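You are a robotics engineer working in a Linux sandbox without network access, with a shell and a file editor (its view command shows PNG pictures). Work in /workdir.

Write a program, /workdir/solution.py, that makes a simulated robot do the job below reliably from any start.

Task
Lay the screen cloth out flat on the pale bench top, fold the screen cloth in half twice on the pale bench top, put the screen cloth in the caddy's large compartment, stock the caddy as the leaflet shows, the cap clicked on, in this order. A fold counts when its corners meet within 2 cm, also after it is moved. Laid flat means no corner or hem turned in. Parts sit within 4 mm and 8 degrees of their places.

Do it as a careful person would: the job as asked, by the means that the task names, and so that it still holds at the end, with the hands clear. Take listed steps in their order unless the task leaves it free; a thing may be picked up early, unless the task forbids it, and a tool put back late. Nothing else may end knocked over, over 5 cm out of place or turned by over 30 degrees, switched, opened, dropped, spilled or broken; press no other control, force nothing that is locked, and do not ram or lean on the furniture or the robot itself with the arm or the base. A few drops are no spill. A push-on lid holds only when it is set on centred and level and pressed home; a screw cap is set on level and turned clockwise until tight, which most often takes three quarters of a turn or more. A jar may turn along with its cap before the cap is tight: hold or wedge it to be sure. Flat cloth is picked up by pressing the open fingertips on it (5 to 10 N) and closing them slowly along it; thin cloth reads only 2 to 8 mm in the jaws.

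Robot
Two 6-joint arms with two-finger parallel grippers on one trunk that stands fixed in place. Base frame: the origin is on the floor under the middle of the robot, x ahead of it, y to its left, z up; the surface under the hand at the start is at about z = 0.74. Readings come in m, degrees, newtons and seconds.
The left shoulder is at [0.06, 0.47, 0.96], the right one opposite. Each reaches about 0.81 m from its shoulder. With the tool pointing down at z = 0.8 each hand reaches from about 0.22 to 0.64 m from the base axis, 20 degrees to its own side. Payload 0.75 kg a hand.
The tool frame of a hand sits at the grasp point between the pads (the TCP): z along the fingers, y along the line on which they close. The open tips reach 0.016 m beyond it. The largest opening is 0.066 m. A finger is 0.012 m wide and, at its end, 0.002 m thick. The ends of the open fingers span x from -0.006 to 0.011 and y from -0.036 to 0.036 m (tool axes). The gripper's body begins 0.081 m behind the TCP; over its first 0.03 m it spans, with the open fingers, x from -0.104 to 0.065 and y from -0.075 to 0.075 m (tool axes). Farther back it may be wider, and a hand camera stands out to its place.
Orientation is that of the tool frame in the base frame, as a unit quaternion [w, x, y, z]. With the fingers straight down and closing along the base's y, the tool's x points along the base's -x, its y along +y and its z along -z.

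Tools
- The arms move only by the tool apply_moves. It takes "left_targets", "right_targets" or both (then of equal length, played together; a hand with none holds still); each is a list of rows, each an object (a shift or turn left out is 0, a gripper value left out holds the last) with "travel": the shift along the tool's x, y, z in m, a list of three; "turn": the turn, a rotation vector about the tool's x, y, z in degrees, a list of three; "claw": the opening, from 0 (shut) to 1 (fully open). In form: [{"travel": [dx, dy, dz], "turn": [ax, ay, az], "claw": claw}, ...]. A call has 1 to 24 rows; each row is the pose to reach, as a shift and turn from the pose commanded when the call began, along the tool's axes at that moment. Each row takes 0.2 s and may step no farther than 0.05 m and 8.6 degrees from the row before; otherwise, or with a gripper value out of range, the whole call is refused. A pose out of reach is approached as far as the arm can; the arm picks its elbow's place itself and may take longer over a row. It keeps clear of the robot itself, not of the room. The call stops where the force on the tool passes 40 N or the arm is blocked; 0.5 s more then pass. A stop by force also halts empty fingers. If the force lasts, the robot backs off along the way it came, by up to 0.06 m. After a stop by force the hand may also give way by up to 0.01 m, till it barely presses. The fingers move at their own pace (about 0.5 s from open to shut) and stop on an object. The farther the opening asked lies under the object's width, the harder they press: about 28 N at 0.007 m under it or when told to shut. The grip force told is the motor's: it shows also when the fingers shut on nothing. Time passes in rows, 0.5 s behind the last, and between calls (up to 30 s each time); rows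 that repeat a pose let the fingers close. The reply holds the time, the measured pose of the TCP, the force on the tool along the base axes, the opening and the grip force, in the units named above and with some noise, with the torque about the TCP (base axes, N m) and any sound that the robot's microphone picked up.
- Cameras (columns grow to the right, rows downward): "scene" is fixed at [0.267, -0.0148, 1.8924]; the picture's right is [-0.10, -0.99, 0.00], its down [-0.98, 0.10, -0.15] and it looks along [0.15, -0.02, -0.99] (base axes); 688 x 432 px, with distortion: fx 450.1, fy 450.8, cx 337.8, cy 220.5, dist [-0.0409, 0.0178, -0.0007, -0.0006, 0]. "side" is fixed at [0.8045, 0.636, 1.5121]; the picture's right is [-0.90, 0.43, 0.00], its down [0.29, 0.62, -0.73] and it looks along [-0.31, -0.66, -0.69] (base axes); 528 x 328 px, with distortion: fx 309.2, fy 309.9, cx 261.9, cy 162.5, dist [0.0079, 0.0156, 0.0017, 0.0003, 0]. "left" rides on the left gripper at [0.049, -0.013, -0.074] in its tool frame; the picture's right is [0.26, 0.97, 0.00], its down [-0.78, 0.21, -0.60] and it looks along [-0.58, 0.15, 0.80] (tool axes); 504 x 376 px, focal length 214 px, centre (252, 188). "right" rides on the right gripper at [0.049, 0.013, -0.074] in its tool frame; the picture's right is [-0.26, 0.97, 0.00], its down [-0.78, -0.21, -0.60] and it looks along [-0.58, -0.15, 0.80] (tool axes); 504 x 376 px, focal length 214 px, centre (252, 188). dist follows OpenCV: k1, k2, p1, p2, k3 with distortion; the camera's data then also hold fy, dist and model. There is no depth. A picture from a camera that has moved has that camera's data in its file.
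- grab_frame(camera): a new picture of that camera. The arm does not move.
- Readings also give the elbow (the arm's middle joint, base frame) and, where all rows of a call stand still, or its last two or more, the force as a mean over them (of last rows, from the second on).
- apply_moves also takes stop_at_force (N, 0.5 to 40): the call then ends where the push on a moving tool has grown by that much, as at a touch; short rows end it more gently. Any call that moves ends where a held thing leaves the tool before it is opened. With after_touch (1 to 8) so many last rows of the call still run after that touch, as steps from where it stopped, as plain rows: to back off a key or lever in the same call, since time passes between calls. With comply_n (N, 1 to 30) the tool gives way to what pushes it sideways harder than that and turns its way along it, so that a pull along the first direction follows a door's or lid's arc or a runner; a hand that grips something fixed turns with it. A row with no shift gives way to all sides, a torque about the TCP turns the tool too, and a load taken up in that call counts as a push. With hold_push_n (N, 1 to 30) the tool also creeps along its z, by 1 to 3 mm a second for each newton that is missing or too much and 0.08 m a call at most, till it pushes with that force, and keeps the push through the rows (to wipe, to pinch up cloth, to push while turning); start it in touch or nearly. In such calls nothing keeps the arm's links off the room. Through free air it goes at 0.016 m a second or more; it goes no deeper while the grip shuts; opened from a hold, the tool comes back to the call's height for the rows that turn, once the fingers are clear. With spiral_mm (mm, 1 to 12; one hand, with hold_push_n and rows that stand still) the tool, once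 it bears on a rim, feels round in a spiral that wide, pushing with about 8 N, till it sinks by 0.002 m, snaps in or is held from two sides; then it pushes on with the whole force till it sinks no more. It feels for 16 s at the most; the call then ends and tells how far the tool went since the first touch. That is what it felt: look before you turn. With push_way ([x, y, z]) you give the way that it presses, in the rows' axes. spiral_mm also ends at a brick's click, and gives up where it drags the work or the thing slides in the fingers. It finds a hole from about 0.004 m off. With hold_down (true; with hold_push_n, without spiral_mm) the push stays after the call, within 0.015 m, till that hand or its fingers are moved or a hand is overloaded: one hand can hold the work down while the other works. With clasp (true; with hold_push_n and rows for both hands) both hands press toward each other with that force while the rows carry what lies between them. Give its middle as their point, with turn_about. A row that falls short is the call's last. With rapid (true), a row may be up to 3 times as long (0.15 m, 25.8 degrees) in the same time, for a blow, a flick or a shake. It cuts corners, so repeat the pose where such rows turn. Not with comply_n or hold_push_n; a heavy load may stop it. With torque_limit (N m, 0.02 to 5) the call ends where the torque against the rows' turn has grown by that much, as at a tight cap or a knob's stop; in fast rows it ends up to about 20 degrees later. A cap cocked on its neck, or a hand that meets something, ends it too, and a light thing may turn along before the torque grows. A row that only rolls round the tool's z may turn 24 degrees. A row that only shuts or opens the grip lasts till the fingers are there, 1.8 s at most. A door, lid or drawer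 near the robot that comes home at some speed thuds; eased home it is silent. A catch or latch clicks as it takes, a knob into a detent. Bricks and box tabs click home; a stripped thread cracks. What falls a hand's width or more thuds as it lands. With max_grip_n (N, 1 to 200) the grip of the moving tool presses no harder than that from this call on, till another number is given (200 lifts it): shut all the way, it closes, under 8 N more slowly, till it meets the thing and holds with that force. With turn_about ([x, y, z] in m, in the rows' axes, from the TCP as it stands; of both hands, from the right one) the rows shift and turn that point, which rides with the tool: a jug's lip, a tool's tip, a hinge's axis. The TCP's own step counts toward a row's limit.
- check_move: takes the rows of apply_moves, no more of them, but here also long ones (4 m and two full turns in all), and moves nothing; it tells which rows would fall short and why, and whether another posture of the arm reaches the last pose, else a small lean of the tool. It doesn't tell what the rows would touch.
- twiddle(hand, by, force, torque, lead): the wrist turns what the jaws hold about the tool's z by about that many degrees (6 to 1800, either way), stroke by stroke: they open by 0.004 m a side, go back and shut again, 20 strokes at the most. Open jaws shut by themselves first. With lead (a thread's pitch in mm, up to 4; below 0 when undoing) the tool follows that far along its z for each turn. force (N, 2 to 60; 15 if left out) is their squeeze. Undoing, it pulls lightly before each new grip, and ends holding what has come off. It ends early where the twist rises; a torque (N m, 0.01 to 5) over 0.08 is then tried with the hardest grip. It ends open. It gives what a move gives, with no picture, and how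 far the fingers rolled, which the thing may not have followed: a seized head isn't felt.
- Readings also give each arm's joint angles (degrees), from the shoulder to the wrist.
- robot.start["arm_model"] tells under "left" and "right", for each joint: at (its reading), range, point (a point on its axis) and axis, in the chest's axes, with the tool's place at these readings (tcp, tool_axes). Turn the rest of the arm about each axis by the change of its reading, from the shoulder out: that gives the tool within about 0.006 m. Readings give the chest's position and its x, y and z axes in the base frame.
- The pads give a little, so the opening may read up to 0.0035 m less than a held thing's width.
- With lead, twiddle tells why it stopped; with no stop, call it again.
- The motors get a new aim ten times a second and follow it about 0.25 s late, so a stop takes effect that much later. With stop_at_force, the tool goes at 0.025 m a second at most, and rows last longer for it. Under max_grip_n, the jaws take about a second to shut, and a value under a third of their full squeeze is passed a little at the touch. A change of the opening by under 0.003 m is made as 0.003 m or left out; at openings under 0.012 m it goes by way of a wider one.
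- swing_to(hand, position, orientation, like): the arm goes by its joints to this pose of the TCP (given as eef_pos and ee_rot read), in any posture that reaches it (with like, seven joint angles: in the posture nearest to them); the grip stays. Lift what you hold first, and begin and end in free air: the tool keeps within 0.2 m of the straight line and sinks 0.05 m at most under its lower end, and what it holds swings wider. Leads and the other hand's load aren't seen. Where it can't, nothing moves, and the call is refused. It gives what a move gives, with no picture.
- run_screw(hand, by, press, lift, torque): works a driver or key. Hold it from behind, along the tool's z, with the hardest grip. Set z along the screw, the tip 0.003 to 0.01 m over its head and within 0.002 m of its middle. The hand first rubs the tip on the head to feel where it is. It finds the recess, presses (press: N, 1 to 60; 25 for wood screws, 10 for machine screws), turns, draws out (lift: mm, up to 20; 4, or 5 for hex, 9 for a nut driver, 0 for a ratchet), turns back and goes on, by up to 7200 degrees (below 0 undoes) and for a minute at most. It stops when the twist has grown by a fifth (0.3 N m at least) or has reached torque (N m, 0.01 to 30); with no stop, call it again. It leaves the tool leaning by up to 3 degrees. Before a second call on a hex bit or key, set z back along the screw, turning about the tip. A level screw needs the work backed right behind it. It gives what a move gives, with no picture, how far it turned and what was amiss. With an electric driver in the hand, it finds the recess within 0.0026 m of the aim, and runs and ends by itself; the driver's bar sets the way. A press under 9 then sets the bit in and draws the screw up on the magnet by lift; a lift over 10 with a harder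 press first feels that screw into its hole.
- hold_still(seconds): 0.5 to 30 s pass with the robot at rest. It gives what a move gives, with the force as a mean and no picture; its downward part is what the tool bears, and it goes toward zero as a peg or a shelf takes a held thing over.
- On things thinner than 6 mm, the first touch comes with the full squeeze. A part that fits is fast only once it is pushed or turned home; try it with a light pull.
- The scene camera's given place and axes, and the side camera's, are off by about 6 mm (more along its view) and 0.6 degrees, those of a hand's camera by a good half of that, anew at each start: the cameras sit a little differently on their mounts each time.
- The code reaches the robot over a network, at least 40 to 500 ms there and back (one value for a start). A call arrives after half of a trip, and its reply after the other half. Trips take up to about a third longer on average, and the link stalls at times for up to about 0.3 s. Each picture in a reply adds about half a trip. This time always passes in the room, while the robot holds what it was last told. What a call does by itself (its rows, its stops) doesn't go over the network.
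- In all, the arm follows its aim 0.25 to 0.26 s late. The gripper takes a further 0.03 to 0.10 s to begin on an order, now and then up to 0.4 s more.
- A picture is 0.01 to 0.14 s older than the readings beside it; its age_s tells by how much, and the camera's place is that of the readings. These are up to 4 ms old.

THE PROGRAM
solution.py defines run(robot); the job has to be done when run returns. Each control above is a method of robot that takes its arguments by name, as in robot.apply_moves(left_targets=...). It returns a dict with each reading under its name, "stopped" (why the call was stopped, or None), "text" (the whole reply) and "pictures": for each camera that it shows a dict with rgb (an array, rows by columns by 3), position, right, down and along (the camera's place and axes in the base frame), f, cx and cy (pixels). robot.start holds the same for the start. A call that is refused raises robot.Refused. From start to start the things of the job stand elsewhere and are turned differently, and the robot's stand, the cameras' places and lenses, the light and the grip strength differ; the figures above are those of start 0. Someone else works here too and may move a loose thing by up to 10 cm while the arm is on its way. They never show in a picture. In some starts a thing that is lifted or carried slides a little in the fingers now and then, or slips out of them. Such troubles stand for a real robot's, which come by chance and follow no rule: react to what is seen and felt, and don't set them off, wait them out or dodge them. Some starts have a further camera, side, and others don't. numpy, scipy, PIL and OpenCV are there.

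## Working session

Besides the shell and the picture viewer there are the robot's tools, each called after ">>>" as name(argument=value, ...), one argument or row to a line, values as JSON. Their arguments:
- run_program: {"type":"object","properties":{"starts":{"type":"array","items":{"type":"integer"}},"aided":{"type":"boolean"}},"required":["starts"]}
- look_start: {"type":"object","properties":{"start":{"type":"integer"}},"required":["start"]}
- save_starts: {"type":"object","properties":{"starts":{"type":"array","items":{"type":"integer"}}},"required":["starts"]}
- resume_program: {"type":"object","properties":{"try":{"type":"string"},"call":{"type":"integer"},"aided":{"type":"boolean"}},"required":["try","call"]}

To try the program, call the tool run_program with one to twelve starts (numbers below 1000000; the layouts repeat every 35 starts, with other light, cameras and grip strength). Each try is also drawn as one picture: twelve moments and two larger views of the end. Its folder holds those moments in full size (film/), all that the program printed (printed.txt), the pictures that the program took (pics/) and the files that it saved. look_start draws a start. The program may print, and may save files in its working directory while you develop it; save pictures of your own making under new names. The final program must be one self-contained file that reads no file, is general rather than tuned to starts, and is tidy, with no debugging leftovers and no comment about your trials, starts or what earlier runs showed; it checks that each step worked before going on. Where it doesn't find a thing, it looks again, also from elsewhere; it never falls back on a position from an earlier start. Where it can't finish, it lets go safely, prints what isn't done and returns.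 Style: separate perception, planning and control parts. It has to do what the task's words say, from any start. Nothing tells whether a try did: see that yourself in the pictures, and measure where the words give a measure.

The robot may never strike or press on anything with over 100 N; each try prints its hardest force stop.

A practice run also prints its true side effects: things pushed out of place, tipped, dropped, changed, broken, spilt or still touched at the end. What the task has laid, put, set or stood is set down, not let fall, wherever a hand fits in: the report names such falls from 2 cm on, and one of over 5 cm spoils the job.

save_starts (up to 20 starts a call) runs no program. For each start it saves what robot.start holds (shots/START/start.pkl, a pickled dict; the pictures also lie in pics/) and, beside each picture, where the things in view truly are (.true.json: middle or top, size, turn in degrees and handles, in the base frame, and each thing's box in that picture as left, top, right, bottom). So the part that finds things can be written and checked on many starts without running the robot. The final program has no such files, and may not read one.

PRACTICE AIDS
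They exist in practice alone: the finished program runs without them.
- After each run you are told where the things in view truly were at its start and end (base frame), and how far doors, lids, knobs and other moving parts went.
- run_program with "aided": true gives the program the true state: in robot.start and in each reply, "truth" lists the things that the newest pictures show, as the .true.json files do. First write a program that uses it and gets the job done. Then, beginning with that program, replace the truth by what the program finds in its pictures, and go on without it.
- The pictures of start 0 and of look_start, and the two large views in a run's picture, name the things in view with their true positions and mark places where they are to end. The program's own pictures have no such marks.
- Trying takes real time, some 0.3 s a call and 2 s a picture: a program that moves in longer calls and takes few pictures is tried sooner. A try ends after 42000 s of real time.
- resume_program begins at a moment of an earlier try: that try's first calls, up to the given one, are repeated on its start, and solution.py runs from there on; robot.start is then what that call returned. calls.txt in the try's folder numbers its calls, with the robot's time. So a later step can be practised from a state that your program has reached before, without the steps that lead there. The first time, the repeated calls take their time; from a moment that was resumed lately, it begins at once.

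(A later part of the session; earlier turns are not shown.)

```bash
cd /workdir; cat src/22_cloth_view.py; for s in 182 185 186 187 188 189 190 191 193; do echo == $s; grep -A0 "STEP make\|STEP fold it in half again True\|LAYERS" runs/115_start$s/log.txt | grep -B2 -A0 "STEP make" | cut -c1-190; done
```

```text
# ======================================================================================
# Perception: the cloth's outline
# ======================================================================================

CLOTH_SIDE = 0.294
CLOTH_Z = BENCH_Z + 0.002
CURL, TUCK = 0.004, 0.02          # the leeway for a corner that curls, and for one that is turned in
SHADOW = 0.3                      # the logarithm of how much darker the cloth is under a corner that is turned over


def yellowness(view):
    """How much less blue than the bench top each warm pixel is: 0 on the wood, up to 0.6 on the cloth."""
    if "yellow" not in view.cache:
        tint = tints(view)
        warm = (tint[..., 0] > -0.16) & (tint[..., 0] < 0.24) & (tint[..., 2] > -1.3)
        view.cache["yellow"] = (1 - np.exp(-tint[..., 1])) * warm
    return view.cache["yellow"]


def cloth_mask(view, grid, z=CLOTH_Z):
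    """The cloth on a map. Its sheen makes some folds pale, so the border is set by the yellow next to it."""
    yellow = remap(yellowness(view), grid.pixels(view, z))
    pixel = (view.pose.place[2] - z) / view.focal[0] / grid.cell
    rough = yellow > 0.13
    mask = shrink(rough, 2.2 * pixel) | (rough & (yellow > 0.5 * cv2.dilate(yellow, disc(2.5 * pixel))))
    return grow(shrink(mask, 0.002 / grid.cell), 0.002 / grid.cell), yellow


def polygon_area(points):
    x, y = points.T
    return 0.5 * float(x @ np.roll(y, -1) - y @ np.roll(x, -1))


def resampled(ring, step):
    """Evenly spaced points along a closed line."""
    ring = np.vstack([ring, ring[:1]])
    way = np.r_[0, np.cumsum(length(np.diff(ring, axis=0)))]
    marks = np.linspace(0, way[-1], max(int(way[-1] / step), 8), endpoint=False)
    return np.stack([np.interp(marks, way, ring[:, k]) for k in range(2)], -1)


def crossing(*lines):
    """Where the straight lines through two sets of points meet."""
    normals = np.array([np.linalg.svd(points - points.mean(0))[2][1] for points in lines])
    return np.linalg.lstsq(normals, [normal @ points.mean(0) for normal, points in zip(normals, lines)], rcond=None)[0]


class Outline:
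    """The cloth's outline on the bench, anticlockwise."""
    STEP = 0.002

    def __init__(self, points):
        self.points = resampled(points if polygon_area(points) > 0 else points[::-1], self.STEP)
        self.area = polygon_area(self.points)
        self.share = self.area / CLOTH_SIDE ** 2
        moments = cv2.moments(self.points.astype(np.float32) * 1000)
        self.middle = np.array([moments["m10"], moments["m01"]]) / moments["m00"] / 1000

    def along(self, index, way):
        """The point so far along the outline from the point with that index."""
        return self.points[(index + int(round(way / self.STEP))) % len(self.points)]

    def depth(self, points):
        """How far inside the outline each point lies; negative outside."""
        ring = (self.points * 1000).astype(np.float32)
        return np.array([cv2.pointPolygonTest(ring, (float(x), float(y)), True)
                         for x, y in np.atleast_2d(points)[:, :2] * 1000]) / 1000

    def angles(self, span):
        """The inner angle at each point, between the points span before and behind it."""
        index = np.arange(len(self.points))
        back, ahead = self.along(index, -span) - self.points, self.along(index, span) - self.points
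        return np.degrees(np.arctan2(ahead[:, 0] * back[:, 1] - ahead[:, 1] * back[:, 0], (back * ahead).sum(1))) % 360

    def tips(self, span=0.03, widest=135):
        """The indices of the outline's sharp points, sharpest first."""
        angles, reach = self.angles(span), int(span / self.STEP)
        around_each = np.min([np.roll(angles, shift) for shift in range(-reach, reach + 1)], axis=0)
        return sorted(np.flatnonzero((angles <= around_each) & (angles < widest)), key=lambda i: angles[i])

    def outward(self, index, span=0.03):
        """The direction in which the outline points at a tip, or faces on an edge."""
        chord = unit(self.points[index] - self.along(index, -span)) + unit(self.along(index, span) - self.points[index])
        return unit([chord[1], -chord[0]])

    def bulge(self, first, second):
        """How far the outline strays from the straight line between two of its points, on the straighter side."""
        low, high = sorted((first, second))
        along = unit(self.points[high] - self.points[low])
        off = abs((self.points - self.points[low]) @ [-along[1], along[0]])
        return float(min(off[low:high + 1].max(), np.r_[off[high:], off[:low + 1]].max()))

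    def corners(self):
        """The indices of the four points that lie farthest into the corners of the smallest box round the outline."""
        angle = cv2.minAreaRect(self.points.astype(np.float32) * 1000)[2]
        return [int((self.points @ direction(angle + 45 + 90 * k)).argmax()) for k in range(4)]

    def box(self):
        """The width and the length of the smallest box round the outline."""
        return np.sort(cv2.minAreaRect(self.points.astype(np.float32) * 1000)[1]) / 1000

    def spread(self, way):
        """How widely the outline is spread in a direction."""
        return float(np.std(self.points @ way))

    def stretch(self, index, first, last):
        """The points from so far to so far along the outline from the point with that index."""
        return self.points[(index + np.arange(int(first / self.STEP), int(last / self.STEP) + 1)) % len(self.points)]

    def full_corner(self, index, near=0.035, far=0.09):
        """Where the straight stretches of outline before and behind a corner would meet."""
        return crossing(self.stretch(index, -far, -near), self.stretch(index, near, far))

    def frame(self):
        """The corners of the four straight lines through the middles of the sides."""
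        corners, count = self.corners(), len(self.points)
        spans = [(after - index) % count * self.STEP for index, after in zip(corners, np.roll(corners, -1))]
        sides = [self.stretch(index, 0.17 * span, 0.83 * span) for index, span in zip(corners, spans)]
        return np.array([crossing(sides[k - 1], sides[k]) for k in range(4)])

    def weave(self):
        """The ends of five lines from side to side, in each of the two directions of the weave."""
        frame, lines = self.frame(), []
        for a, b, c, d in (frame, np.roll(frame, 1, 0)):
            for ends in np.linspace([a, d], [b, c], 11)[1::2]:
                lines.append(ends + self.depth(ends)[:, None] * unit(ends - ends[::-1]))
        return np.reshape(lines, (2, 5, 2, 2))

    def side_facing(self, way):
        """The middle of the side that faces a direction, and the way in from there."""
        frame = self.frame()
        sides = [((frame[k] + frame[k - 1]) / 2, direction(heading(frame[k] - frame[k - 1]) + 90)) for k in range(4)]
        return min(sides, key=lambda side: side[1] @ way)

    def full_corners(self):
        return np.array([self.full_corner(index) for index in self.corners()])

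    def corner_towards(self, way):
        """The corner that lies farthest in a direction, and by how much the cloth falls short of it."""
        corner = max(self.full_corners(), key=lambda corner: corner @ way)
        return corner, -self.depth(corner)[0]

    def sides(self):
        """The lengths of the sides between those corners, and how far the outline strays from each."""
        corners = self.corners()
        pairs = list(zip(corners, corners[1:] + corners[:1]))
        return np.array([(length(self.points[a] - self.points[b]), self.bulge(a, b)) for a, b in pairs]).T


def lies_flat(cloth, leeway=0.0):
    """Whether the outline is that of the whole square, with all its hems out and its corners short by the leeway at most."""
    corners = cloth.full_corners()
    return (cloth.share > 0.93 and length(corners - np.roll(corners, 1, 0)).min() > CLOTH_SIDE - 0.017
            and cloth.depth(corners).min() > -0.0085 - leeway and cloth.sides()[1].max() < 0.012 + leeway)


def lies_folded(cloth, folds, leeway=0.0):
    """Whether the outline is that of the square folded in half so often; a layer that is out of line widens or skews it."""
    size, corners = np.array([CLOTH_SIDE / 2, CLOTH_SIDE / folds]), cloth.full_corners()
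    sides = np.sort(length(corners - np.roll(corners, 1, 0))) - np.repeat(size, 2)
    diagonal = length(corners[:2] - corners[2:]).max() - length(size)
    most = (0.009, 0.0085)[folds - 1] + leeway
    return (-0.014 - leeway < sides.min() and sides.max() < most and -0.004 - leeway < diagonal < most - 0.0005
            and cloth.depth(corners).min() > -most - 0.0025 and abs(cloth.share * 2 ** folds - 1) < 0.076 / folds + 8 * leeway)


def see_cloth(view, floor_at, z=CLOTH_Z):
    """The outline of the largest yellow patch on the bench, or None."""
    grid = Grid(np.array([0.1, -0.75]), np.array([0.9, 0.65]), 0.001)
    mask, yellow = cloth_mask(view, grid, z)
    patches = [patch for patch in blobs(mask, smallest=6000)
               if np.percentile(yellow[patch], 90) > 0.25 and (floor_at(grid.xy[patch]) > 0).mean() > 0.6]
    if not patches:
        return None
    ring = max(cv2.findContours(patches[0].astype(np.uint8), cv2.RETR_EXTERNAL, cv2.CHAIN_APPROX_NONE)[0], key=len)
    return Outline(grid.place(ring[:, 0, ::-1].astype(float)))


def slant(camera, place, way):
    """How far a camera's line of sight to a place on the cloth runs towards a heading for each metre that it falls."""
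    return (place - camera[:2]) @ direction(way) / (camera[2] - CLOTH_Z)


@dataclass
class Curl:
    """How a corner of the cloth lies. One that is tucked under is neither pointed nor shaded."""
    rise: float = 0.0           # above the bench
    pointed: bool = False       # it stands up with its tip
    shaded: bool = False        # its tip leans back over the cloth
    dimness: float = 0.0        # of its very tip, which is darker the steeper it stands

    @property
    def top_rise(self):
        """The rise of the top one of several corners. If it is steep it is drawn in, and those below hide that from above."""
        return self.rise + 0.03 * max(self.dimness, 0)


def see_curl(views, corner, way):
    """The more aslant of two views shows a corner that stands up as jutting out farther towards a heading."""
    along, across = np.mgrid[-0.04:0.05:0.0005, -0.036:0.036:0.001]
    places = at_height(corner + np.dstack([along, across]) @ rot_z(way)[:2, :2].T, CLOTH_Z)
    cloths = [blobs((sample(yellowness(view), view.project(places)) > 0.15) | (along < -0.035))[0] for view in views]
    edges = np.where(cloths, along, along[0]).max(1)
    juts = edges.max(1)
    slants = [slant(view.pose.place, corner + jut * direction(way), way) for view, jut in zip(views, juts)]
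    beside = edges[1].take(edges[1].argmax() + np.array([-16, 16]), mode="clip")
    light = sample(tints(views[1])[..., 2], views[1].project(places))
    near = light[shrink(cloths[1], 1.5) & (np.hypot(along, across) < 0.042)]
    tip = light[cloths[1] & (np.hypot(along - juts[1], across - across[0, edges[1].argmax()]) < 0.005)]
    return Curl(0.003 + (juts[1] - juts[0]) / (slants[1] - slants[0]), beside.max() < juts[1] - 0.011,
                np.median(near) - near.min() > SHADOW, np.median(near) - tip.mean())


def hem_ends(light):
    """How clearly a hem, beyond which it is darker along the first axis, runs up to each cell along the second."""
    fall = np.clip(ndimage.gaussian_filter(light, (3.5, 1), (1, 0)) - ndimage.gaussian_filter(light, 1, (1, 0)), 0, 0.03)
    return np.max([np.mean([ndimage.shift(fall, (skew * back, back), order=1) for back in range(1, 20, 2)], axis=0)
                   for skew in np.linspace(-0.3, 0.3, 9)], axis=0)


def see_spread(view, corner, way):
    """How far apart a view from above shows the corners of the layers, which point towards a heading."""
    offsets = np.dstack(np.mgrid[-0.07:0.03:0.001, -0.07:0.03:0.001])
    pixels = view.project(at_height(corner + offsets @ rot_z(way - 45)[:2, :2].T, CLOTH_Z + 0.01))
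    light = sample(tints(view)[..., 2], pixels)
    light -= np.median(light[:40, :40])
    cloth = blobs((sample(yellowness(view), pixels) > 0.15) & (light > -0.8) | (offsets < -0.035).all(-1))[0]
    light = np.where(cloth, light, -0.9)
    tips = offsets[cloth & (np.minimum(hem_ends(light), hem_ends(light.T).T) > 0.0145) & (offsets > -0.035).all(-1)]
    return cdist(tips, tips).max(initial=0) - 0.0025
== 182
--
[690 t1750] LAYERS u [145 150 147 146] v [62 60 58 56] z [ 2  2  4 24] max 23 top 0.764 share 1.01 [148.5, 152.7]
[690 t1750] STEP make its corners meet False [148.5, 152.7] lee -2.0
--
--
[1543 t4026] LAYERS u [141 144 151 141] v [69 62 65 62] z [ 1  8 11 18] max 18 top 0.764 share 1.01 [148.8, 151.3]
[1543 t4026] STEP make its corners meet True [148.8, 151.3] lee -3.0
== 185
--
[671 t1580] LAYERS u [151 156 154 139] v [70 65 66 76] z [1 4 9 6] max 21 top 0.762 share 1.05 [152.5, 158.1]
[671 t1580] STEP make its corners meet False [152.5, 158.1] lee 2.0
== 186
--
[1870 t4417] LAYERS u [149 152 151 140] v [64 61 63 75] z [ 2  2  9 11] max 20 top 0.759 share 1.06 [153.4, 161.6]
[1870 t4417] STEP make its corners meet False [153.4, 161.6] lee 6.5
== 187
--
[458 t1038] LAYERS u [152 158 158 147] v [66 62 67 69] z [ 2  1  3 12] max 17 top 0.759 share 1.04 [153.4, 153.9]
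[458 t1038] STEP make its corners meet False [153.4, 153.9] lee 1.0
--
--
[1260 t2845] LAYERS u [151 158 159 128] v [65 61 57 84] z [ 3  1 13  6] max 42 top 0.763 share 1.07 [159.5, 166.9]
[1260 t2845] STEP make its corners meet False [159.5, 166.9] lee 11.5
--
--
[2127 t4857] LAYERS u [150 157 153 150] v [61 56 60 68] z [ 1  2  8 11] max 17 top 0.759 share 1.05 [153.5, 159.6]
[2127 t4857] STEP make its corners meet False [153.5, 159.6] lee 4.0
== 188
--
[859 t2192] LAYERS u [139 144 146 139] v [71 66 69 65] z [2 3 4 7] max 8 top 0.757 share 1.04 [150.4, 154.9]
[859 t2192] STEP make its corners meet False [150.4, 154.9] lee 1.0
== 189
--
[797 t1961] LAYERS u [150 154 154 150] v [68 63 64 69] z [1 1 5 9] max 11 top 0.755 share 1.02 [151.9, 152.8]
[797 t1961] STEP make its corners meet False [151.9, 152.8] lee 0.5
--
--
[1096 t2732] LAYERS u [151 154 154 153] v [60 67 68 70] z [ 1  1 10 11] max 14 top 0.755 share 1.02 [151.4, 151.7]
[1096 t2732] STEP make its corners meet True [151.4, 151.7] lee -2.0
== 190
--
[1699 t3929] LAYERS u [143 146 146 139] v [66 65 66 66] z [ 2  4  7 13] max 12 top 0.758 share 1.03 [152.6, 153.5]
[1699 t3929] STEP make its corners meet True [152.6, 153.5] lee 0.0
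== 191
--
[1303 t3323] LAYERS u [144 160 133 138] v [67 57 67 74] z [ 1  2 15 19] max 33 top 0.76 share 1.07 [158.7, 161.1]
[1303 t3323] STEP make its corners meet False [158.7, 161.1] lee 16.5
== 193
--
[679 t1694] LAYERS u [163 166 132 117] v [71 68 57 67] z [ 4  4  7 14] max 50 top 0.767 share 1.13 [151.4, 169.8]
[679 t1694] STEP make its corners meet False [151.4, 169.8] lee 13.5
--
--
[1300 t3290] LAYERS u [146 153 152 143] v [61 56 64 64] z [1 4 1 4] max 12 top 0.76 share 1.03 [154.8, 156.9]
[1300 t3290] STEP make its corners meet False [154.8, 156.9] lee 7.0
```

```bash
cd /workdir; cat src/34_plan_folds.py
```

```text
# ======================================================================================
# Planning: folding the cloth and taking it to the caddy
#
# For each fold both hands lift the cloth by the ends of the line on which it is to
# fold, so that the halves hang side by side, and lay it down trailing.
# ======================================================================================

FOLD_HANG, SPINE_HANG = 0.129, 0.126          # how far the cloth hangs below the fingertips in the first and the second fold
FOLD_OFFSET = 0.0015                          # of the grips from the middle: the half that comes to lie below falls short
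RIDGE_LIFT = 0.015                            # how high the doubled cloth is drawn, so that it rises in a ridge,
RIDGE_DRAWS = (0.035, 0.026)                  # and how far
RIDGE_SKEW = 2.5                              # degrees by which it is drawn aslant: the ridge tends to stray to the right
RIDGE_SPAN = 0.115                            # between the hands on that ridge
DOUBLED_SHAPE = [(0.045, 0.12), (0.02, 0.147), (-0.135, 0.147), (-0.135, -0.147), (0.02, -0.147), (0.045, -0.12)]      # with room to draw it
SCOOP_WIDTHS = np.linspace(0.05, 0, 11)
# Stations of the hand that draws the folded cloth: how far to the left of the compartment's middle, how high, how far rolled
UP_TO_CADDY = [(0.23, 0.045, 45), (0.2, 0.013, 45)]
INTO_CADDY = [(0.11, 0.06, 45), (-0.03, 0.055, 45), (-0.058, 0.02, 32)]


def ways_about(best, ways):
    return {way: ((way - best) / 18) ** 2 for way in ways}


def drawing_out(hang):
    """Ways back from the end, and heights, along which a doubled cloth is drawn over the bench, taut, before it is lowered."""
    return [(hang + 0.095, hang + 0.012), (hang + 0.03, hang - 0.018), (0.088, hang - 0.034), (0.042, 0.058), (0.0, 0.012)]


def slipped_out(pose):
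    return pose.shifted(-0.05 * pose.axes[:, 2])


def tipping_over(path, way, angle):
    """The path with the hand tipping over towards the heading way as it sinks, so that the fold in its fingers lies down."""
    shares = [np.clip((BENCH_Z + 0.1 - pose.tip[2]) / 0.08, 0, 1) for pose in path]
    turn = np.radians(angle) * np.r_[direction(way + 90), 0]
    return [Pose.with_tip(pose.tip, turn_matrix(share * turn) @ pose.axes) for pose, share in zip(path, shares)]


def tipped_far(errors, paths, way, solids):
    """The paths with each hand tipping over as far as it can."""
    for side in SIDES[::-1]:
        for angle in range(45, 0, -5):
            option = {**paths, side: tipping_over(paths[side], way, angle)}
            whole = {hand: [*path, path[-1], slipped_out(path[-1])] for hand, path in option.items()}
            if all(reach_left(errors[side], pose) > 1 for pose in whole[side]) and paths_clear(whole, solids):
                paths = option
                log('tipped', side, angle)  #D
                break
    return paths


def plan_hang_and_lay(errors, bench, grips, lifted, trail, tilts=(0, 0)):
    """Paths that raise the cloth by two pinches, lifted so high already, and lay it down on a trail; and their heading."""
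    key, twists = bar_between(grips, lifted)
    top = np.r_[key[:2], BENCH_Z + trail.steps[0][1] + 0.033, key[3:]]
    rising = bar_paths(errors, [key, top], twists, tilts)
    if paths_clear(rising, bench.solids()) and (lay := plan_bar_lay(errors, bench, top, twists, trail, tilts)):
        laying = tipped_far(errors, *lay, bench.solids())
        return {side: rising[side] + laying[side] for side in SIDES}, lay[1]
    return None


def second_fold_strain(bench, ends, way):
    """What it costs the hands to get at the line of the second fold, if the first is laid down at these places."""
    left, right = (lean_to_reach(side, at_height(ends - back * direction(way), BENCH_Z)) for side, back in zip(SIDES, (0, 0.085)))
    room = np.min([solid.beside(ends + 0.09 * direction(way)) for solid in TRUNK + bench.standing()], axis=0)
    return sum(np.maximum(excess, 0) ** 2 for excess in ((left - 8) / 6, (right + 5) / 5, (0.11 - room) / 0.01))


def plan_first_fold(errors, bench):
    """Pinches at the two ends of a middle line of the flat cloth, paths that lay it down doubled, and their heading.
    It is laid aslant, so that both hands can get at the line of the second fold."""
    frame, options = bench.cloth.frame(), []
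    middles = (frame + np.roll(frame, 1, 0)) / 2
    for ends in middles[[[0, 2], [2, 0], [1, 3], [3, 1]]]:
        along = unit(ends[1] - ends[0])
        line = ends + FOLD_OFFSET * direction(heading(along) + 90)
        spots = [Spot(end + 0.014 * way, heading(along), 0, 0.04) for end, way in zip(line, (along, -along))]
        options += itertools.islice(pinch_pairs(errors, spots, bench.solids()), 4)
    trail = Trail(drawing_out(FOLD_HANG), DOUBLED_SHAPE, ways_about(145, range(130, 171, 8)), partial(second_fold_strain, bench))
    for grips in sorted(options, key=lambda grips: sum(grip.cost for grip in grips.values())):
        if lay := plan_hang_and_lay(errors, bench, grips, 0.035, trail):
            return grips, *lay
    return None


def beside_ridge(errors, grip):
    """From where the right hand comes to the ridge, past the left one."""
    return replace(grip, place=grip.place + 0.12 * direction(grip.yaw - 90)).hovering(errors)


def spine_grips(errors, bench, fold, inward):
    """The ways to take the line of the second fold, best first: the left hand's pinch by the first fold,
    and both hands' grips on the ridge that it has drawn. The hands lean apart to make room."""
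    yaw, solids = heading(inward) + RIDGE_SKEW, bench.solids()
    for draw, (roll, opening), tilt in itertools.product(RIDGE_DRAWS, ((0, 0.064), (-10, 0.05)), (30, 35, 25, 40, 45)):
        first = Pinch(fold + 0.015 * inward + FOLD_OFFSET * direction(yaw + 90), yaw, tilt, 0.046, roll=-2)
        drawn = first.place - draw * direction(yaw)
        grips = {"left": replace(first, place=drawn, roll=0), "right": Pinch(drawn + RIDGE_SPAN * direction(yaw), yaw, tilt - 37, opening, roll=roll)}
        if (first.possible(errors["left"], solids) and all(grip.possible(errors[side], solids) for side, grip in grips.items())
                and transit({"left": grips["left"].above(RIDGE_LIFT), "right": stowed("right")},
                            {"right": beside_ridge(errors["right"], grips["right"])}, 0.25)):
            yield first, grips


def plan_second_fold(errors, bench):
    """The left hand's pinch, both hands' grips on the ridge, paths that lay the cloth down with its spine
    towards the caddy, and their heading."""
    near = bench.corner[0] + 0.18, max(bench.caddy.middle[1] + 0.29, -0.08)
    trail = Trail(drawing_out(SPINE_HANG), sheet_shape(0.125, 0.135), ways_about(-100, range(-131, -90, 8)),
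                  lambda ends, _: (length(ends - near) / 0.08) ** 2)
    for first, grips in spine_grips(errors, bench, *bench.cloth.side_facing(bench.fold_faces)):
        if lay := plan_hang_and_lay(errors, bench, grips, RIDGE_LIFT, trail, [grip.tilt for grip in grips.values()]):
            log('F2 plan', mm(first.place), round(first.yaw), [g.tilt for g in grips.values()], [mm(p[-1].tip[:2]) for p in lay[0].values()], lay[1])  #D
            return first, grips, *lay
    return None


def slanted(place, height, way, roll):
    """The key for a hand that draws the cloth towards the heading way, rolled so that its fingers point back along it."""
    return [*place, BENCH_Z + height, way + 90, 0, -roll]


def plan_spine_draw(errors, bench, stations, tries):
    """The poses in which the closing fingers take the middle of the spine, the lower one sliding under it, and a path
    that draws the cloth through the stations. It never hangs free, and the drag evens out its layers."""
    middle, inward = bench.cloth.side_facing(bench.fold_faces)
    spine, way, box = middle - bench.cloth.depth(middle)[0] * inward, heading(-inward), bench.compartment()
    for roll in (45, 40, 35, 30, 25):
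        closing = [slanted(spine + (0.024 + 0.005 * min(tries, 2) - out) * inward, max(0.003 + up, 0.007), way, roll)
                   for out, up in np.outer(SCOOP_WIDTHS / 2, direction(roll))]
        keys = [slanted(box.place((0, across)), height, box.yaw - 90, min(roll, most)) for across, height, most in stations]
        paths = [hand_path(errors, rows) for rows in (closing, filled_in([closing[-1], slanted(spine, 0.05, way, roll), *keys]))]
        if all(paths_clear({errors.side: path}, bench.solids(), 0.002) for path in paths):
            log('carry plan', mm(spine), round(way), roll)  #D
            return paths
    return None


def open_corner(bench):
    """Where the four corners of the twice folded cloth meet."""
    return bench.cloth.corner_towards(direction(heading(bench.fold_faces) + 135))[0]
```

```bash
cd /workdir; diff -r src_ctx27 src | grep -v "^---" | grep "^diff"; diff src_ctx27/50_control.py src/50_control.py; cat src/51_cloth_skills.py
```

```text
diff -r src_ctx27/23_things_view.py src/23_things_view.py
diff -r src_ctx27/24_bench.py src/24_bench.py
diff -r src_ctx27/32_plan_parts.py src/32_plan_parts.py
diff -r src_ctx27/50_control.py src/50_control.py
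diff -r src_ctx27/52_part_skills.py src/52_part_skills.py
diff -r src_ctx27/62_part_jobs.py src/62_part_jobs.py
258,259c258,260
<     def ease_down(self, side, pose, tries=3):
<         """Come down to a pose in free air by small steps, trimming the command after each; anew if the hand ends well off it."""
---
>     def ease_down(self, side, pose, tolerance=0.003, tries=3):
>         """Come down to a pose in free air by small steps, trimming the command after each; anew if the hand ends off it.
>         The way is aslant, so that each joint keeps turning one way and its friction stays the same."""
261,267c262,273
<         for height in (0.007, 0.0035, 0.0):
<             self.play({side: straight(arm.goal, pose.shifted(UP * height), speed=0.04) + [pose.shifted(UP * height)]})
<             arm.trim -= np.clip(0.8 * (arm.aim - arm.joints), -0.4, 0.4)
<         if tries > 1 and length(arm.pose.tip - pose.tip) > 0.004:
<             log('ease again', mm(arm.pose.tip - pose.tip), arm.trim.round(2), (arm.aim - arm.joints).round(2))  #D
<             self.move(side, pose.shifted(UP * 0.013), speed=0.04)
<             self.ease_down(side, pose, tries - 1)
---
>         slope = at_height(0.32 * direction(heading(pose.place - SHOULDER[side]) + 72), 1)
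>         self.move(side, pose.shifted(slope * 0.0125), speed=0.05)
>         for height in (0.007, 0.0045, 0.0022, 0.0):
>             before, station = arm.joints, pose.shifted(slope * height)
>             self.play({side: straight(arm.goal, station, speed=0.04) + [station]})
>             error = arm.aim - arm.joints
>             ahead = (abs(arm.joints - before) < 0.03) & (error * arm.way < 0)
>             log('ease', height, mm(arm.pose.tip - station.tip), 'err', error.round(2), 'moved', (arm.joints - before).round(2), 'way', arm.way.round(1), 'trim', arm.trim.round(2))  #D
>             arm.trim -= np.clip(0.7 * error, -0.4, 0.4) * ~ahead
>         if tries > 1 and length((arm.pose.tip - pose.tip) * [1, 1, 0.5]) > tolerance:
>             log('ease again')  #D
>             self.ease_down(side, pose, tolerance, tries - 1)


# ======================================================================================
# Control: pinching, stretching and laying the cloth
# ======================================================================================

CLOTH_HELD = 0.0009               # shut fingers read less than this when they are empty
FOUR_LAYERS = 0.0024              # and more than this with the twice folded cloth between them
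WHOLE_RIDGE = 0.00355             # a ridge in the doubled cloth that reads less lacks its lower layer
BUNCHED = 0.0062                  # more than this, and the layers do not lie side by side
FIRM_PRESS = 14.5                 # N
LET_GO = 0.032                    # at a smaller opening the cloth clings to the fingers


def follow(rig, paths, **options):
    """Follow paths with hands that hold the cloth."""
    stopped = rig.play(paths, **options)["stopped"]
    if stopped or any(rig.arms[side].width < CLOTH_HELD for side in paths):
        raise Mishap(f"the cloth is not in the fingers, or the hand was stopped: {stopped}")


def close_slowly(rig, grips, undo=False):
    """Shut the fingers, or open them again, over rows that all but stand still, so that they move at the rows' pace."""
    rows = max(8, round(max(grip.opening for grip in grips.values()) / 0.0055))
    if rig.play({side: [rig.arms[side].goal.shifted(UP * 0.0002 * (row % 2)) for row in range(rows + 3)] for side in grips},
                {side: np.linspace(grip.opening, 0, rows + 1)[::-1 if undo else 1][1:] for side, grip in grips.items()})["stopped"]:
        raise Mishap("the fingers were stopped")


def check_hold(rig, sides, least=CLOTH_HELD):
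    log('hold', [rig.arms[side].width for side in sides])  #D
    if any(rig.arms[side].width < least for side in sides):
        raise Mishap("the fingers have not caught the cloth")


def bear_down(rig, sides, depth, steady=False):
    """Press on the bench by aiming about so far below where it holds the fingertips up; less far where the arm is stiffer.
    They then tend to slide away from the shoulder; to keep them steady, the aim also comes nearer."""
    reach = {side: (rig.arms[side].goal.tip - SHOULDER[side]) * [1, 1, 0] for side in sides}
    give = {side: np.clip((length(way) / 0.58) ** 2, 0.55, 1.15) for side, way in reach.items()}
    down = {side: -UP - steady * np.clip((length(way) - 0.3) / 0.38, 0, 0.8) * unit(way) for side, way in reach.items()}
    for again in range(3):
        lacks = {side: depth * give[side] - rig.arms[side].held_up for side in sides if not again or rig.arms[side].force[2] < FIRM_PRESS}
        if max(lacks.values(), default=0) < 0.002:
            return
        if rig.play({side: [rig.arms[side].goal.shifted(down[side] * lack * share) for share in (0.4, 0.8, 1, 1)] for side, lack in lacks.items()})["stopped"]:
            break
        log('bear', {s: (mm(a.pose.tip - a.goal.tip), mm(a.pose.tip[2] - BENCH_Z), a.force.round().tolist()) for s, a in rig.arms.items() if s in sides})  #D
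    raise Mishap("the fingers do not bear on the bench as they should")


def lift_off(rig, sides, height=0.035):
    rig.glide({side: rig.arms[side].goal.shifted(UP * (height + rig.arms[side].held_up)) for side in sides}, 0.1)


def come_down(rig, grips, heights=(0.012, 0.007, 0.003, 0.001)):
    """Bring the hands over the places of some pinches, and down till they all but touch."""
    rig.stow(*(side for side in SIDES if side not in grips))
    rig.travel({side: grip.hovering(rig.arms[side].errors) for side, grip in grips.items()}, openings={side: grip.opening for side, grip in grips.items()})
    stopped = rig.glide({side: grip.above(0.018) for side, grip in grips.items()}, 0.2, max_grip_n=200)["stopped"]
    if stopped or any(length(rig.arms[side].pose.tip - rig.arms[side].goal.tip) > 0.012 for side in grips):
        raise Mishap("a hand met something on its way to the cloth")
    rig.play({side: [grip.above(height) for height in heights] for side, grip in grips.items()})


def pinch(rig, grips, lift=0.035, least=CLOTH_HELD, most=FULL_OPENING, steady=False):
    """Press the open fingertips on the cloth, close them slowly, and lift a little, if they have caught the right amount;
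    give their widths before lifting. A hand that has missed the cloth before may have touched it with one finger only:
    it is rolled a little, each way in turn."""
    come_down(rig, {side: replace(grip, roll=grip.roll + (0, 2.5, -2.5)[rig.arms[side].misses % 3]) for side, grip in grips.items()})
    bear_down(rig, grips, 0.009 + 0.004 * any(rig.arms[side].misses for side in grips), steady)
    close_slowly(rig, grips)
    log('pinched', {side: (mm(grip.place), round(grip.yaw), grip.tilt, rig.arms[side].width, mm(rig.arms[side].pose.tip - grip.above(0).tip), round(float(rig.arms[side].force[2])), rig.arms[side].misses) for side, grip in grips.items()})  #D
    arms = [rig.arms[side] for side in grips]
    for arm in arms:
        arm.misses = 0 if least <= arm.width <= most else arm.misses + 1
    if any(arm.misses for arm in arms):
        close_slowly(rig, grips, undo=True)
        lift_off(rig, grips)
        raise Mishap("the fingers have not caught the cloth")
    caught = {arm.side: arm.width for arm in arms}
    lift_off(rig, grips, lift)
    check_hold(rig, grips)
    return caught


def draw_ridge(rig, side, first, drawn, choosy):
    """Pinch both layers of the doubled cloth by its fold and draw them, so that a ridge rises behind the fingers."""
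    least, most = (FOUR_LAYERS + 0.0003, BUNCHED) if choosy else (CLOTH_HELD, FULL_OPENING)
    caught = pinch(rig, {side: first}, RIDGE_LIFT, least, most, steady=True)[side]
    if choosy and rig.arms[side].width < np.clip(caught - 0.00075, least, least + 0.00045):
        rig.move(side, first.above(0.003), speed=0.06)
        release(rig, [side])
        raise Mishap("a layer has slipped out of the fingers")
    rig.move(side, drawn.above(RIDGE_LIFT), speed=0.06)


def take_ridge(rig, side, grip, choosy):
    """Close the fingers on the ridge that the other hand has drawn, just above the cloth that lies flat."""
    rig.travel({side: beside_ridge(rig.errors[side], grip)}, openings={side: grip.opening})
    rig.move(side, grip.above(0.06))
    film(rig, "ridge", [side])  #D
    rig.move(side, grip.above(0.01), speed=0.08)
    close_slowly(rig, {side: grip})
    if choosy and rig.arms[side].width < WHOLE_RIDGE:
        log('REGRIP', rig.arms[side].width)  #D
        release(rig, SIDES)
        raise Mishap("the fingers have not got both layers of the ridge")
    check_hold(rig, SIDES)


def scoop(rig, side, poses):
    """Take the folded cloth by its spine with a slanted hand, going through these poses as the fingers close."""
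    rig.fetch(side, poses[0].shifted(UP * 0.14), SCOOP_WIDTHS[0])
    rig.move(side, poses[0].shifted(UP * 0.017))
    rig.play({side: [poses[0].shifted(UP * height) for height in (0.009, 0.004, 0.001, 0)] + poses + poses[-1:] * 2},
             {side: np.r_[[SCOOP_WIDTHS[0]] * 4, SCOOP_WIDTHS]})
    arm = rig.arms[side]
    arm.misses = arm.misses + 1 if arm.width < FOUR_LAYERS else 0
    film(rig, "scoop", [side, "side"])  #D
    check_hold(rig, [side], FOUR_LAYERS)


def stretch(rig, key, twists):
    """Draw the hands apart till the cloth between them is taut; give the bar's key then."""
    gap = lambda: length(rig.arms["left"].pose.tip - rig.arms["right"].pose.tip)
    while key[4] < 0.42:
        wider = key + [0, 0, 0, 0, 0.014]
        paths = bar_paths(rig.errors, [key, wider], twists)
        if paths is None:
            break
        follow(rig, paths)
        key = wider
        if key[4] - gap() > 0.006:
            break
    log('taut', mm(gap()), mm(key[4]), [rig.arms[side].width for side in SIDES])  #D
    return np.r_[key[:4], gap() - 0.002]


def draw_along(rig, presses, shifts):
    """Press on the cloth at two places and shift them: apart, to take out the pleats between, or both the same way."""
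    come_down(rig, presses)
    bear_down(rig, presses, 0.007)
    goals = {side: rig.arms[side].goal for side in shifts}
    rig.play({side: straight(goal, goal.shifted(np.r_[shifts[side], 0]), count=12) for side, goal in goals.items()})
    log('swept', {s: (a.width, mm(a.goal.tip[:2]), mm(a.pose.tip - a.goal.tip), a.force.round().tolist()) for s, a in rig.arms.items()})  #D
    lift_off(rig, shifts)


def stroke(rig, side, start, poses, openings):
    come_down(rig, {side: start})
    bear_down(rig, [side], 0.007, steady=True)
    sunk = rig.arms[side].goal.tip - start.above(0).tip
    rig.play({side: [pose.shifted(sunk) for pose in poses]}, {side: openings})
    film(rig, 'stroke', [side])  #D
    lift_off(rig, [side])


def release(rig, sides):
    """Let go of the cloth and lift the hands clear of it; give the places where they were."""
    places = np.array([rig.arms[side].pose.tip[:2] for side in sides])
    if any(rig.arms[side].opening < LET_GO for side in sides):
        rig.grip({side: LET_GO for side in sides}, rows=2)
    rig.glide({side: rig.arms[side].goal.shifted(UP * 0.05) for side in sides}, speed=0.12)
    return places


def slip_out(rig, sides):
    """Let go with slanted hands: draw the lower fingers out from under the cloth before lifting them."""
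    rig.grip({side: LET_GO for side in sides}, rows=2)
    rig.glide({side: slipped_out(rig.arms[side].goal) for side in sides}, speed=0.12)


def put_down_anyhow(rig, bench):
    """After a mishap, lower whatever of the cloth is still held on to the bench and let go."""
    for side in SIDES:
        if not rig.arms[side].in_step:
            rig.resume(side)
    held = [side for side in SIDES if rig.arms[side].opening < 0.01 and rig.arms[side].width > CLOTH_HELD]
    if len(held) == 1 and rig.arms[held[0]].pose.tip[2] > SAFE_Z:
        arm = rig.arms[held[0]]
        rig.stow(*(side for side in SIDES if side not in held))
        rig.travel({arm.side: over_work_area(arm.errors, bench, arm.pose.tip[2])})
        rig.move(arm.side, over_work_area(arm.errors, bench, BENCH_Z + 0.05))
    elif held:
        rig.glide({side: rig.arms[side].goal.shifted(UP * min(BENCH_Z + 0.05 - rig.arms[side].goal.tip[2], 0)) for side in held})
    rig.grip({side: 0.05 for side in SIDES}, rows=2)
```

```bash
cd /workdir/dev; python3 sum6.py 115 185 186 188 191 | sed 's/XF2(ay to do that with the cloth)/XF2n/g'; ls ../runs | grep "^11[012]" | tr '\n' ' '; ls ../runs/112_start176
```

```text
185 | #0:24 1:36 Sa68 X70 Da45 X44 Sa28 1:44 X45 X45 #10:1:31 X32 X35 X35 X36 1:41 Sa60 St85 Da71 p79 #20:p86 p84 p88 p88 p87 Dt77 p96/4 p98/3F k97/4F k97/5F #30:97/4F FLAT@1328 49 F1-23 Sa98/6F 98/6F FLAT@1461 50 F1+6 26 F2+19 26 26 E-21>21 1:44 X44 #40:X44 1:34 X35 St34 Sa42 Sa45 St76 Da70 p88 p88 #50:p91/8 p91/10 p89 p91/7 Dt68 p92/8 p94/9 p96/7F k95/6 Da77 #60:p89 p89 p92/8 p93/8 k93/7 k92/6 Flip76 Dt69 p90 p90/5 #70:p93/4 p92/3 p93/5 p96/4 k96/4F 96/4F FLAT@2968 50 F1-19 X50 Sa93/18 Dt74 #80:p86 p90 p93/16 p94/14 p94/15 p94/15 k95/15 Flip80 Da74 p87 #90:p85 p87 p89 p91/10 p92/8 Dt75 p86 p90 p92/8 p93/7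 #100:p90 p92/9 Da73 p84 p85 p89 p90 X89 Da64 p82 #110:p89 p90 p88 p88 p90 Dt73 p92/6 p92/9 p93/9 p91/8 #120:p92/7 p92/7 Da74 p84 p84 p87 p87 p88 p91/10 sl91/9 #130:Dt75 p91/7 p93/10 p95/10 p95/10 k94/8 k95/9 Flip78 Da74 p95/16 #140:p98/15 k99/15 Flip78 Dt76 p95/7 p96/10 p98/11 k98/11 k98/8F 98/8F FLAT@5425 #150:50 F1-11
186 | #0:19 X20 X20 1:30 St38 Sa68 X69 X69 Dt64 p79 #10:p87 p93/8 p92/6 p91/6 X93/6 Dt66 p84 p91/9 p92/9 p91/10 #20:p93/8 Dt75 p86 p95/20 p98/22 k97/19 Flip77 Da72 p85 p95/17 #30:p97/12 k97/12 k97/13 Flip80 Dt75 p84 p96/10 p98/8 Flip79 Da74 #40:p86 p86 p86 p83 p89 Dt75 p94/11 p95/10 p96/11 p95/11 #50:k96/11 k96/9 97/9 FLAT@2107 49 F1+16 26 F2-42 1:33 Sa54 St86 Da73 p93/8 #60:p92/8 p96/8 k96/18 Dt78 p95/10 p96/10 p96/10 p97/9 p99/12 k99/9 #70:k98/9 98/10 FLAT@2870 50 F1+15 X43 fp48 XF2(he first fold has been upset) 48 Sa86 Dt71 p87 p92/19 #80:p94/15 p95/17 p96/15 p96/14 k95/14 k95/14 Flip78 Da74 p89 p92/12 #90:p97/12 p98/11 p99/12 Flip81 Dt76 p87 p95/10 p95/10 p96/11 p98/9 #100:k98/11 k97/14 Flip74 Da73 p84 p93/13 p95/10 p94/11 p96/10 p98/11 #110:k97/9 97/10 FLAT@4293 50 F1+5 26 F2+19 26 26 E-20>20 1:24 Sa44 St74 Sa83 #120:Dt74 p87 p95/11 p97/10 p96/10 p97/11 k98/10 Flip78 Da77 p85 #130:p88 p91/10 p95/9 p98/10 98/11 FLAT@5157 49 F1+5 27 F2-43
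188 | #0:29 X29 Sa46 1:34 Sa46 St92/6 p98/5F k99/6F 99/6F FLAT@576 50 F1-23 #10:X50 Sa94/17 Dt78 p95/12 Flip78 Dt76 p86 p90/26 p100/12 k99/10 #20:Flip72 Da75 p94/10 Dt76 p93/4 Flip72 Da74 p92/9 p93/8 p98/8 #30:k97/5 k97/6 Dt76 p92/6 p95/3 Flip74 Da80 p94/8 p97/6 sl100/5F #40:k99/7F 99/6F FLAT@2064 49 F1+6 26 F2+8 26 26 E-8>8 X26 X26 X26 1:37 #50:X37 X37 1:29 Sa53 X25 X25 1:34 St45 Sa75 Dt73 #60:p82 p85 p88 p90 p95/10 p97/10 sl96/10 k97/7 k96/6 k96/6 #70:Da78 p94/7 p94/7 p94/10 p95/8 p97/8F p99/8F k99/10 k98/11 Flip78 #80:Dt77 p92/8 p93/8 p94/6 Da74 p75 p76 p79 p77 p79 #90:Dt73 p86 p87 p90/9 p91/10 p93/11 Flip84 Da81 p88 p90/6 #100:p90/6 p92/7 p89 p92/8 Dt78 p95/11 k94/19 Flip74 Da77 p86 #110:p83 p88 p89 p95/10 p98/12 Flip79 Dt76 p90 p94/8 k94/8 #120:Dt69 p85 p89 p90 p92/6
191 | #0:XX34 1:29 Sa46 St86 Da75 p90/7 p93/6 p99/8F 99/9 FLAT@698 50 F1+21 #10:X49 fp51 XF2(he first fold has been upset) 51 X48 X47 St53 Sa97/10 p98/12 sl99/11 Flip78 #20:Dt76 p91/17 p93/19 p94/14 p96/14 k97/7 Da78 p88 p86 p90 #30:p92/8 p96/9 p99/7F k98/13 Flip80 X78 Dt78 p85 p87 p93/7 #40:p94/6 p95/5F p97/6F sl97/5F k97/5F 97/5F FLAT@2099 50 F1-20 X49 X50 X49 #50:X49 X49 1:37 X20 1:35 1:42 Sa45 1:27 Sa71 Dt75 #60:p91/10 p92/6 p95/6 p96/5 p97/5 sl96/5 k97/4 Da79 p95/7 p95/6 #70:p98/8F k97/8F 97/8F FLAT@3190 50 F1+10 26 F2+26 27 27 E-33>33 1:50 Sa51 St87 #80:Da71 p87 p90 p96/7F p98/6F p98/7F p98/6F 98/6F FLAT@3762 50 F1+7 X46 #90:fp50 X44 fp49 XF2n 49 XF2n 49 XF2n 49 XF2n 49 X49 Sa86 Dt74 #100:p89 p92/11 p94/10 k94/13 Da77 p89 p92/11 p95/11 p96/8 p98/7F #110:p100/8F k98/9 98/9 FLAT@4599 50 F1+15 28 F2-65 1:50 Sa56 St80 Da73 p86 #120:p98/6F p100/7F k98/6F 98/7F FLAT@5092 50 F1+5 X47 fp50 31 F2-128
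110_start151 110_start152 110_start153 110_start154 110_start155 110_start156 110_start157 110_start158 110_start159 110_start160 110_start161 110_start162 111_start163 111_start164 111_start165 111_start166 111_start167 111_start168 111_start169 111_start170 111_start171 111_start172 111_start173 111_start174 112_start151 112_start160 112_start161 112_start168 112_start171 112_start175 112_start176 112_start177 112_start178 112_start179 112_start180 112_start181 
```

```bash
cd /workdir/dev; cat > b2.py <<'E'
from off import *
import re
np.set_printoptions(precision=1)
for d in sorted(glob.glob('/workdir/runs/115_*')):
    last=None; out=[]
    for f in sorted(glob.glob(d+'/st1_*.pkl'),key=lambda f:int(f.split('_')[-1][:-4])):
        D=pickle.load(open(f,'rb')); r=[]
        for s in S.SIDES:
            j=S.inverse(s,S.polar_pose(s,48,0.55,0.76)); r.append((1000*(S.forward(s,j-D['arms'][s]['trim']).tip-S.forward(s,j).tip)).round(0).astype(int).tolist())
        if r!=last: out.append((D['n'],r))
        last=r
    P={s:[] for s in S.SIDES}
    for l in open(d+'/log.txt'):
        if '] pinched' in l:
            for s,v in eval(l.split('pinched')[1],{'np':np}).items(): P[s].append(v[4])
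    print(d[-3:],out,[np.median(P[s],0) for s in P if P[s]])
E
python3 b2.py
```

```text
182 [(355, [[-1, -2, 0], [0, 0, 0]]), (1244, [[0, 0, 0], [0, 0, 0]])] [array([ 1.9, -3.9,  0.9]), array([1.9, 1.2, 0.2])]
183 [(258, [[0, -1, 3], [0, 0, 0]])] [array([3.9, 0. , 0.3]), array([3. , 0.5, 2.2])]
184 [(377, [[1, -1, 1], [0, 0, 0]])] [array([ 4.7, -3.3,  0. ]), array([ 2.3,  1.2, -1. ])]
185 [(563, [[0, 0, 0], [0, 0, 0]])] [array([ 3.4, -4.5,  1.4]), array([2.5, 1.2, 0.5])]
186 [(898, [[0, 0, 0], [0, 0, 0]])] [array([ 3. , -3.7, -0.1]), array([ 2.5,  1.3, -0.2])]
187 [(403, [[1, -2, 3], [0, 0, 0]]), (661, [[0, 0, 0], [0, 0, 0]])] [array([ 3.5, -2.6, -0.2]), array([ 1.2, -0.1,  0.6])]
188 [(244, [[0, 0, 0], [0, 0, 0]])] [array([ 2.5, -5. ,  1.4]), array([2.5, 1.5, 0.5])]
189 [(744, [[0, 0, 0], [0, 0, 0]])] [array([ 2. , -4.2,  1.3]), array([ 2.7,  1.8, -0.3])]
190 [(398, [[0, 0, 0], [0, 0, 0]])] [array([ 3. , -3.8,  0.2]), array([ 2.4,  0.9, -0.3])]
191 [(301, [[2, 1, 1], [0, 0, 0]]), (841, [[0, 0, 0], [0, 0, 0]])] [array([ 3.6, -4.1,  1.6]), array([2.7, 0.5, 0.5])]
192 [] []
193 [(314, [[0, 0, 0], [0, 0, 0]])] [array([ 4.6, -3. ,  0.6]), array([3.4, 1.2, 0.7])]
```

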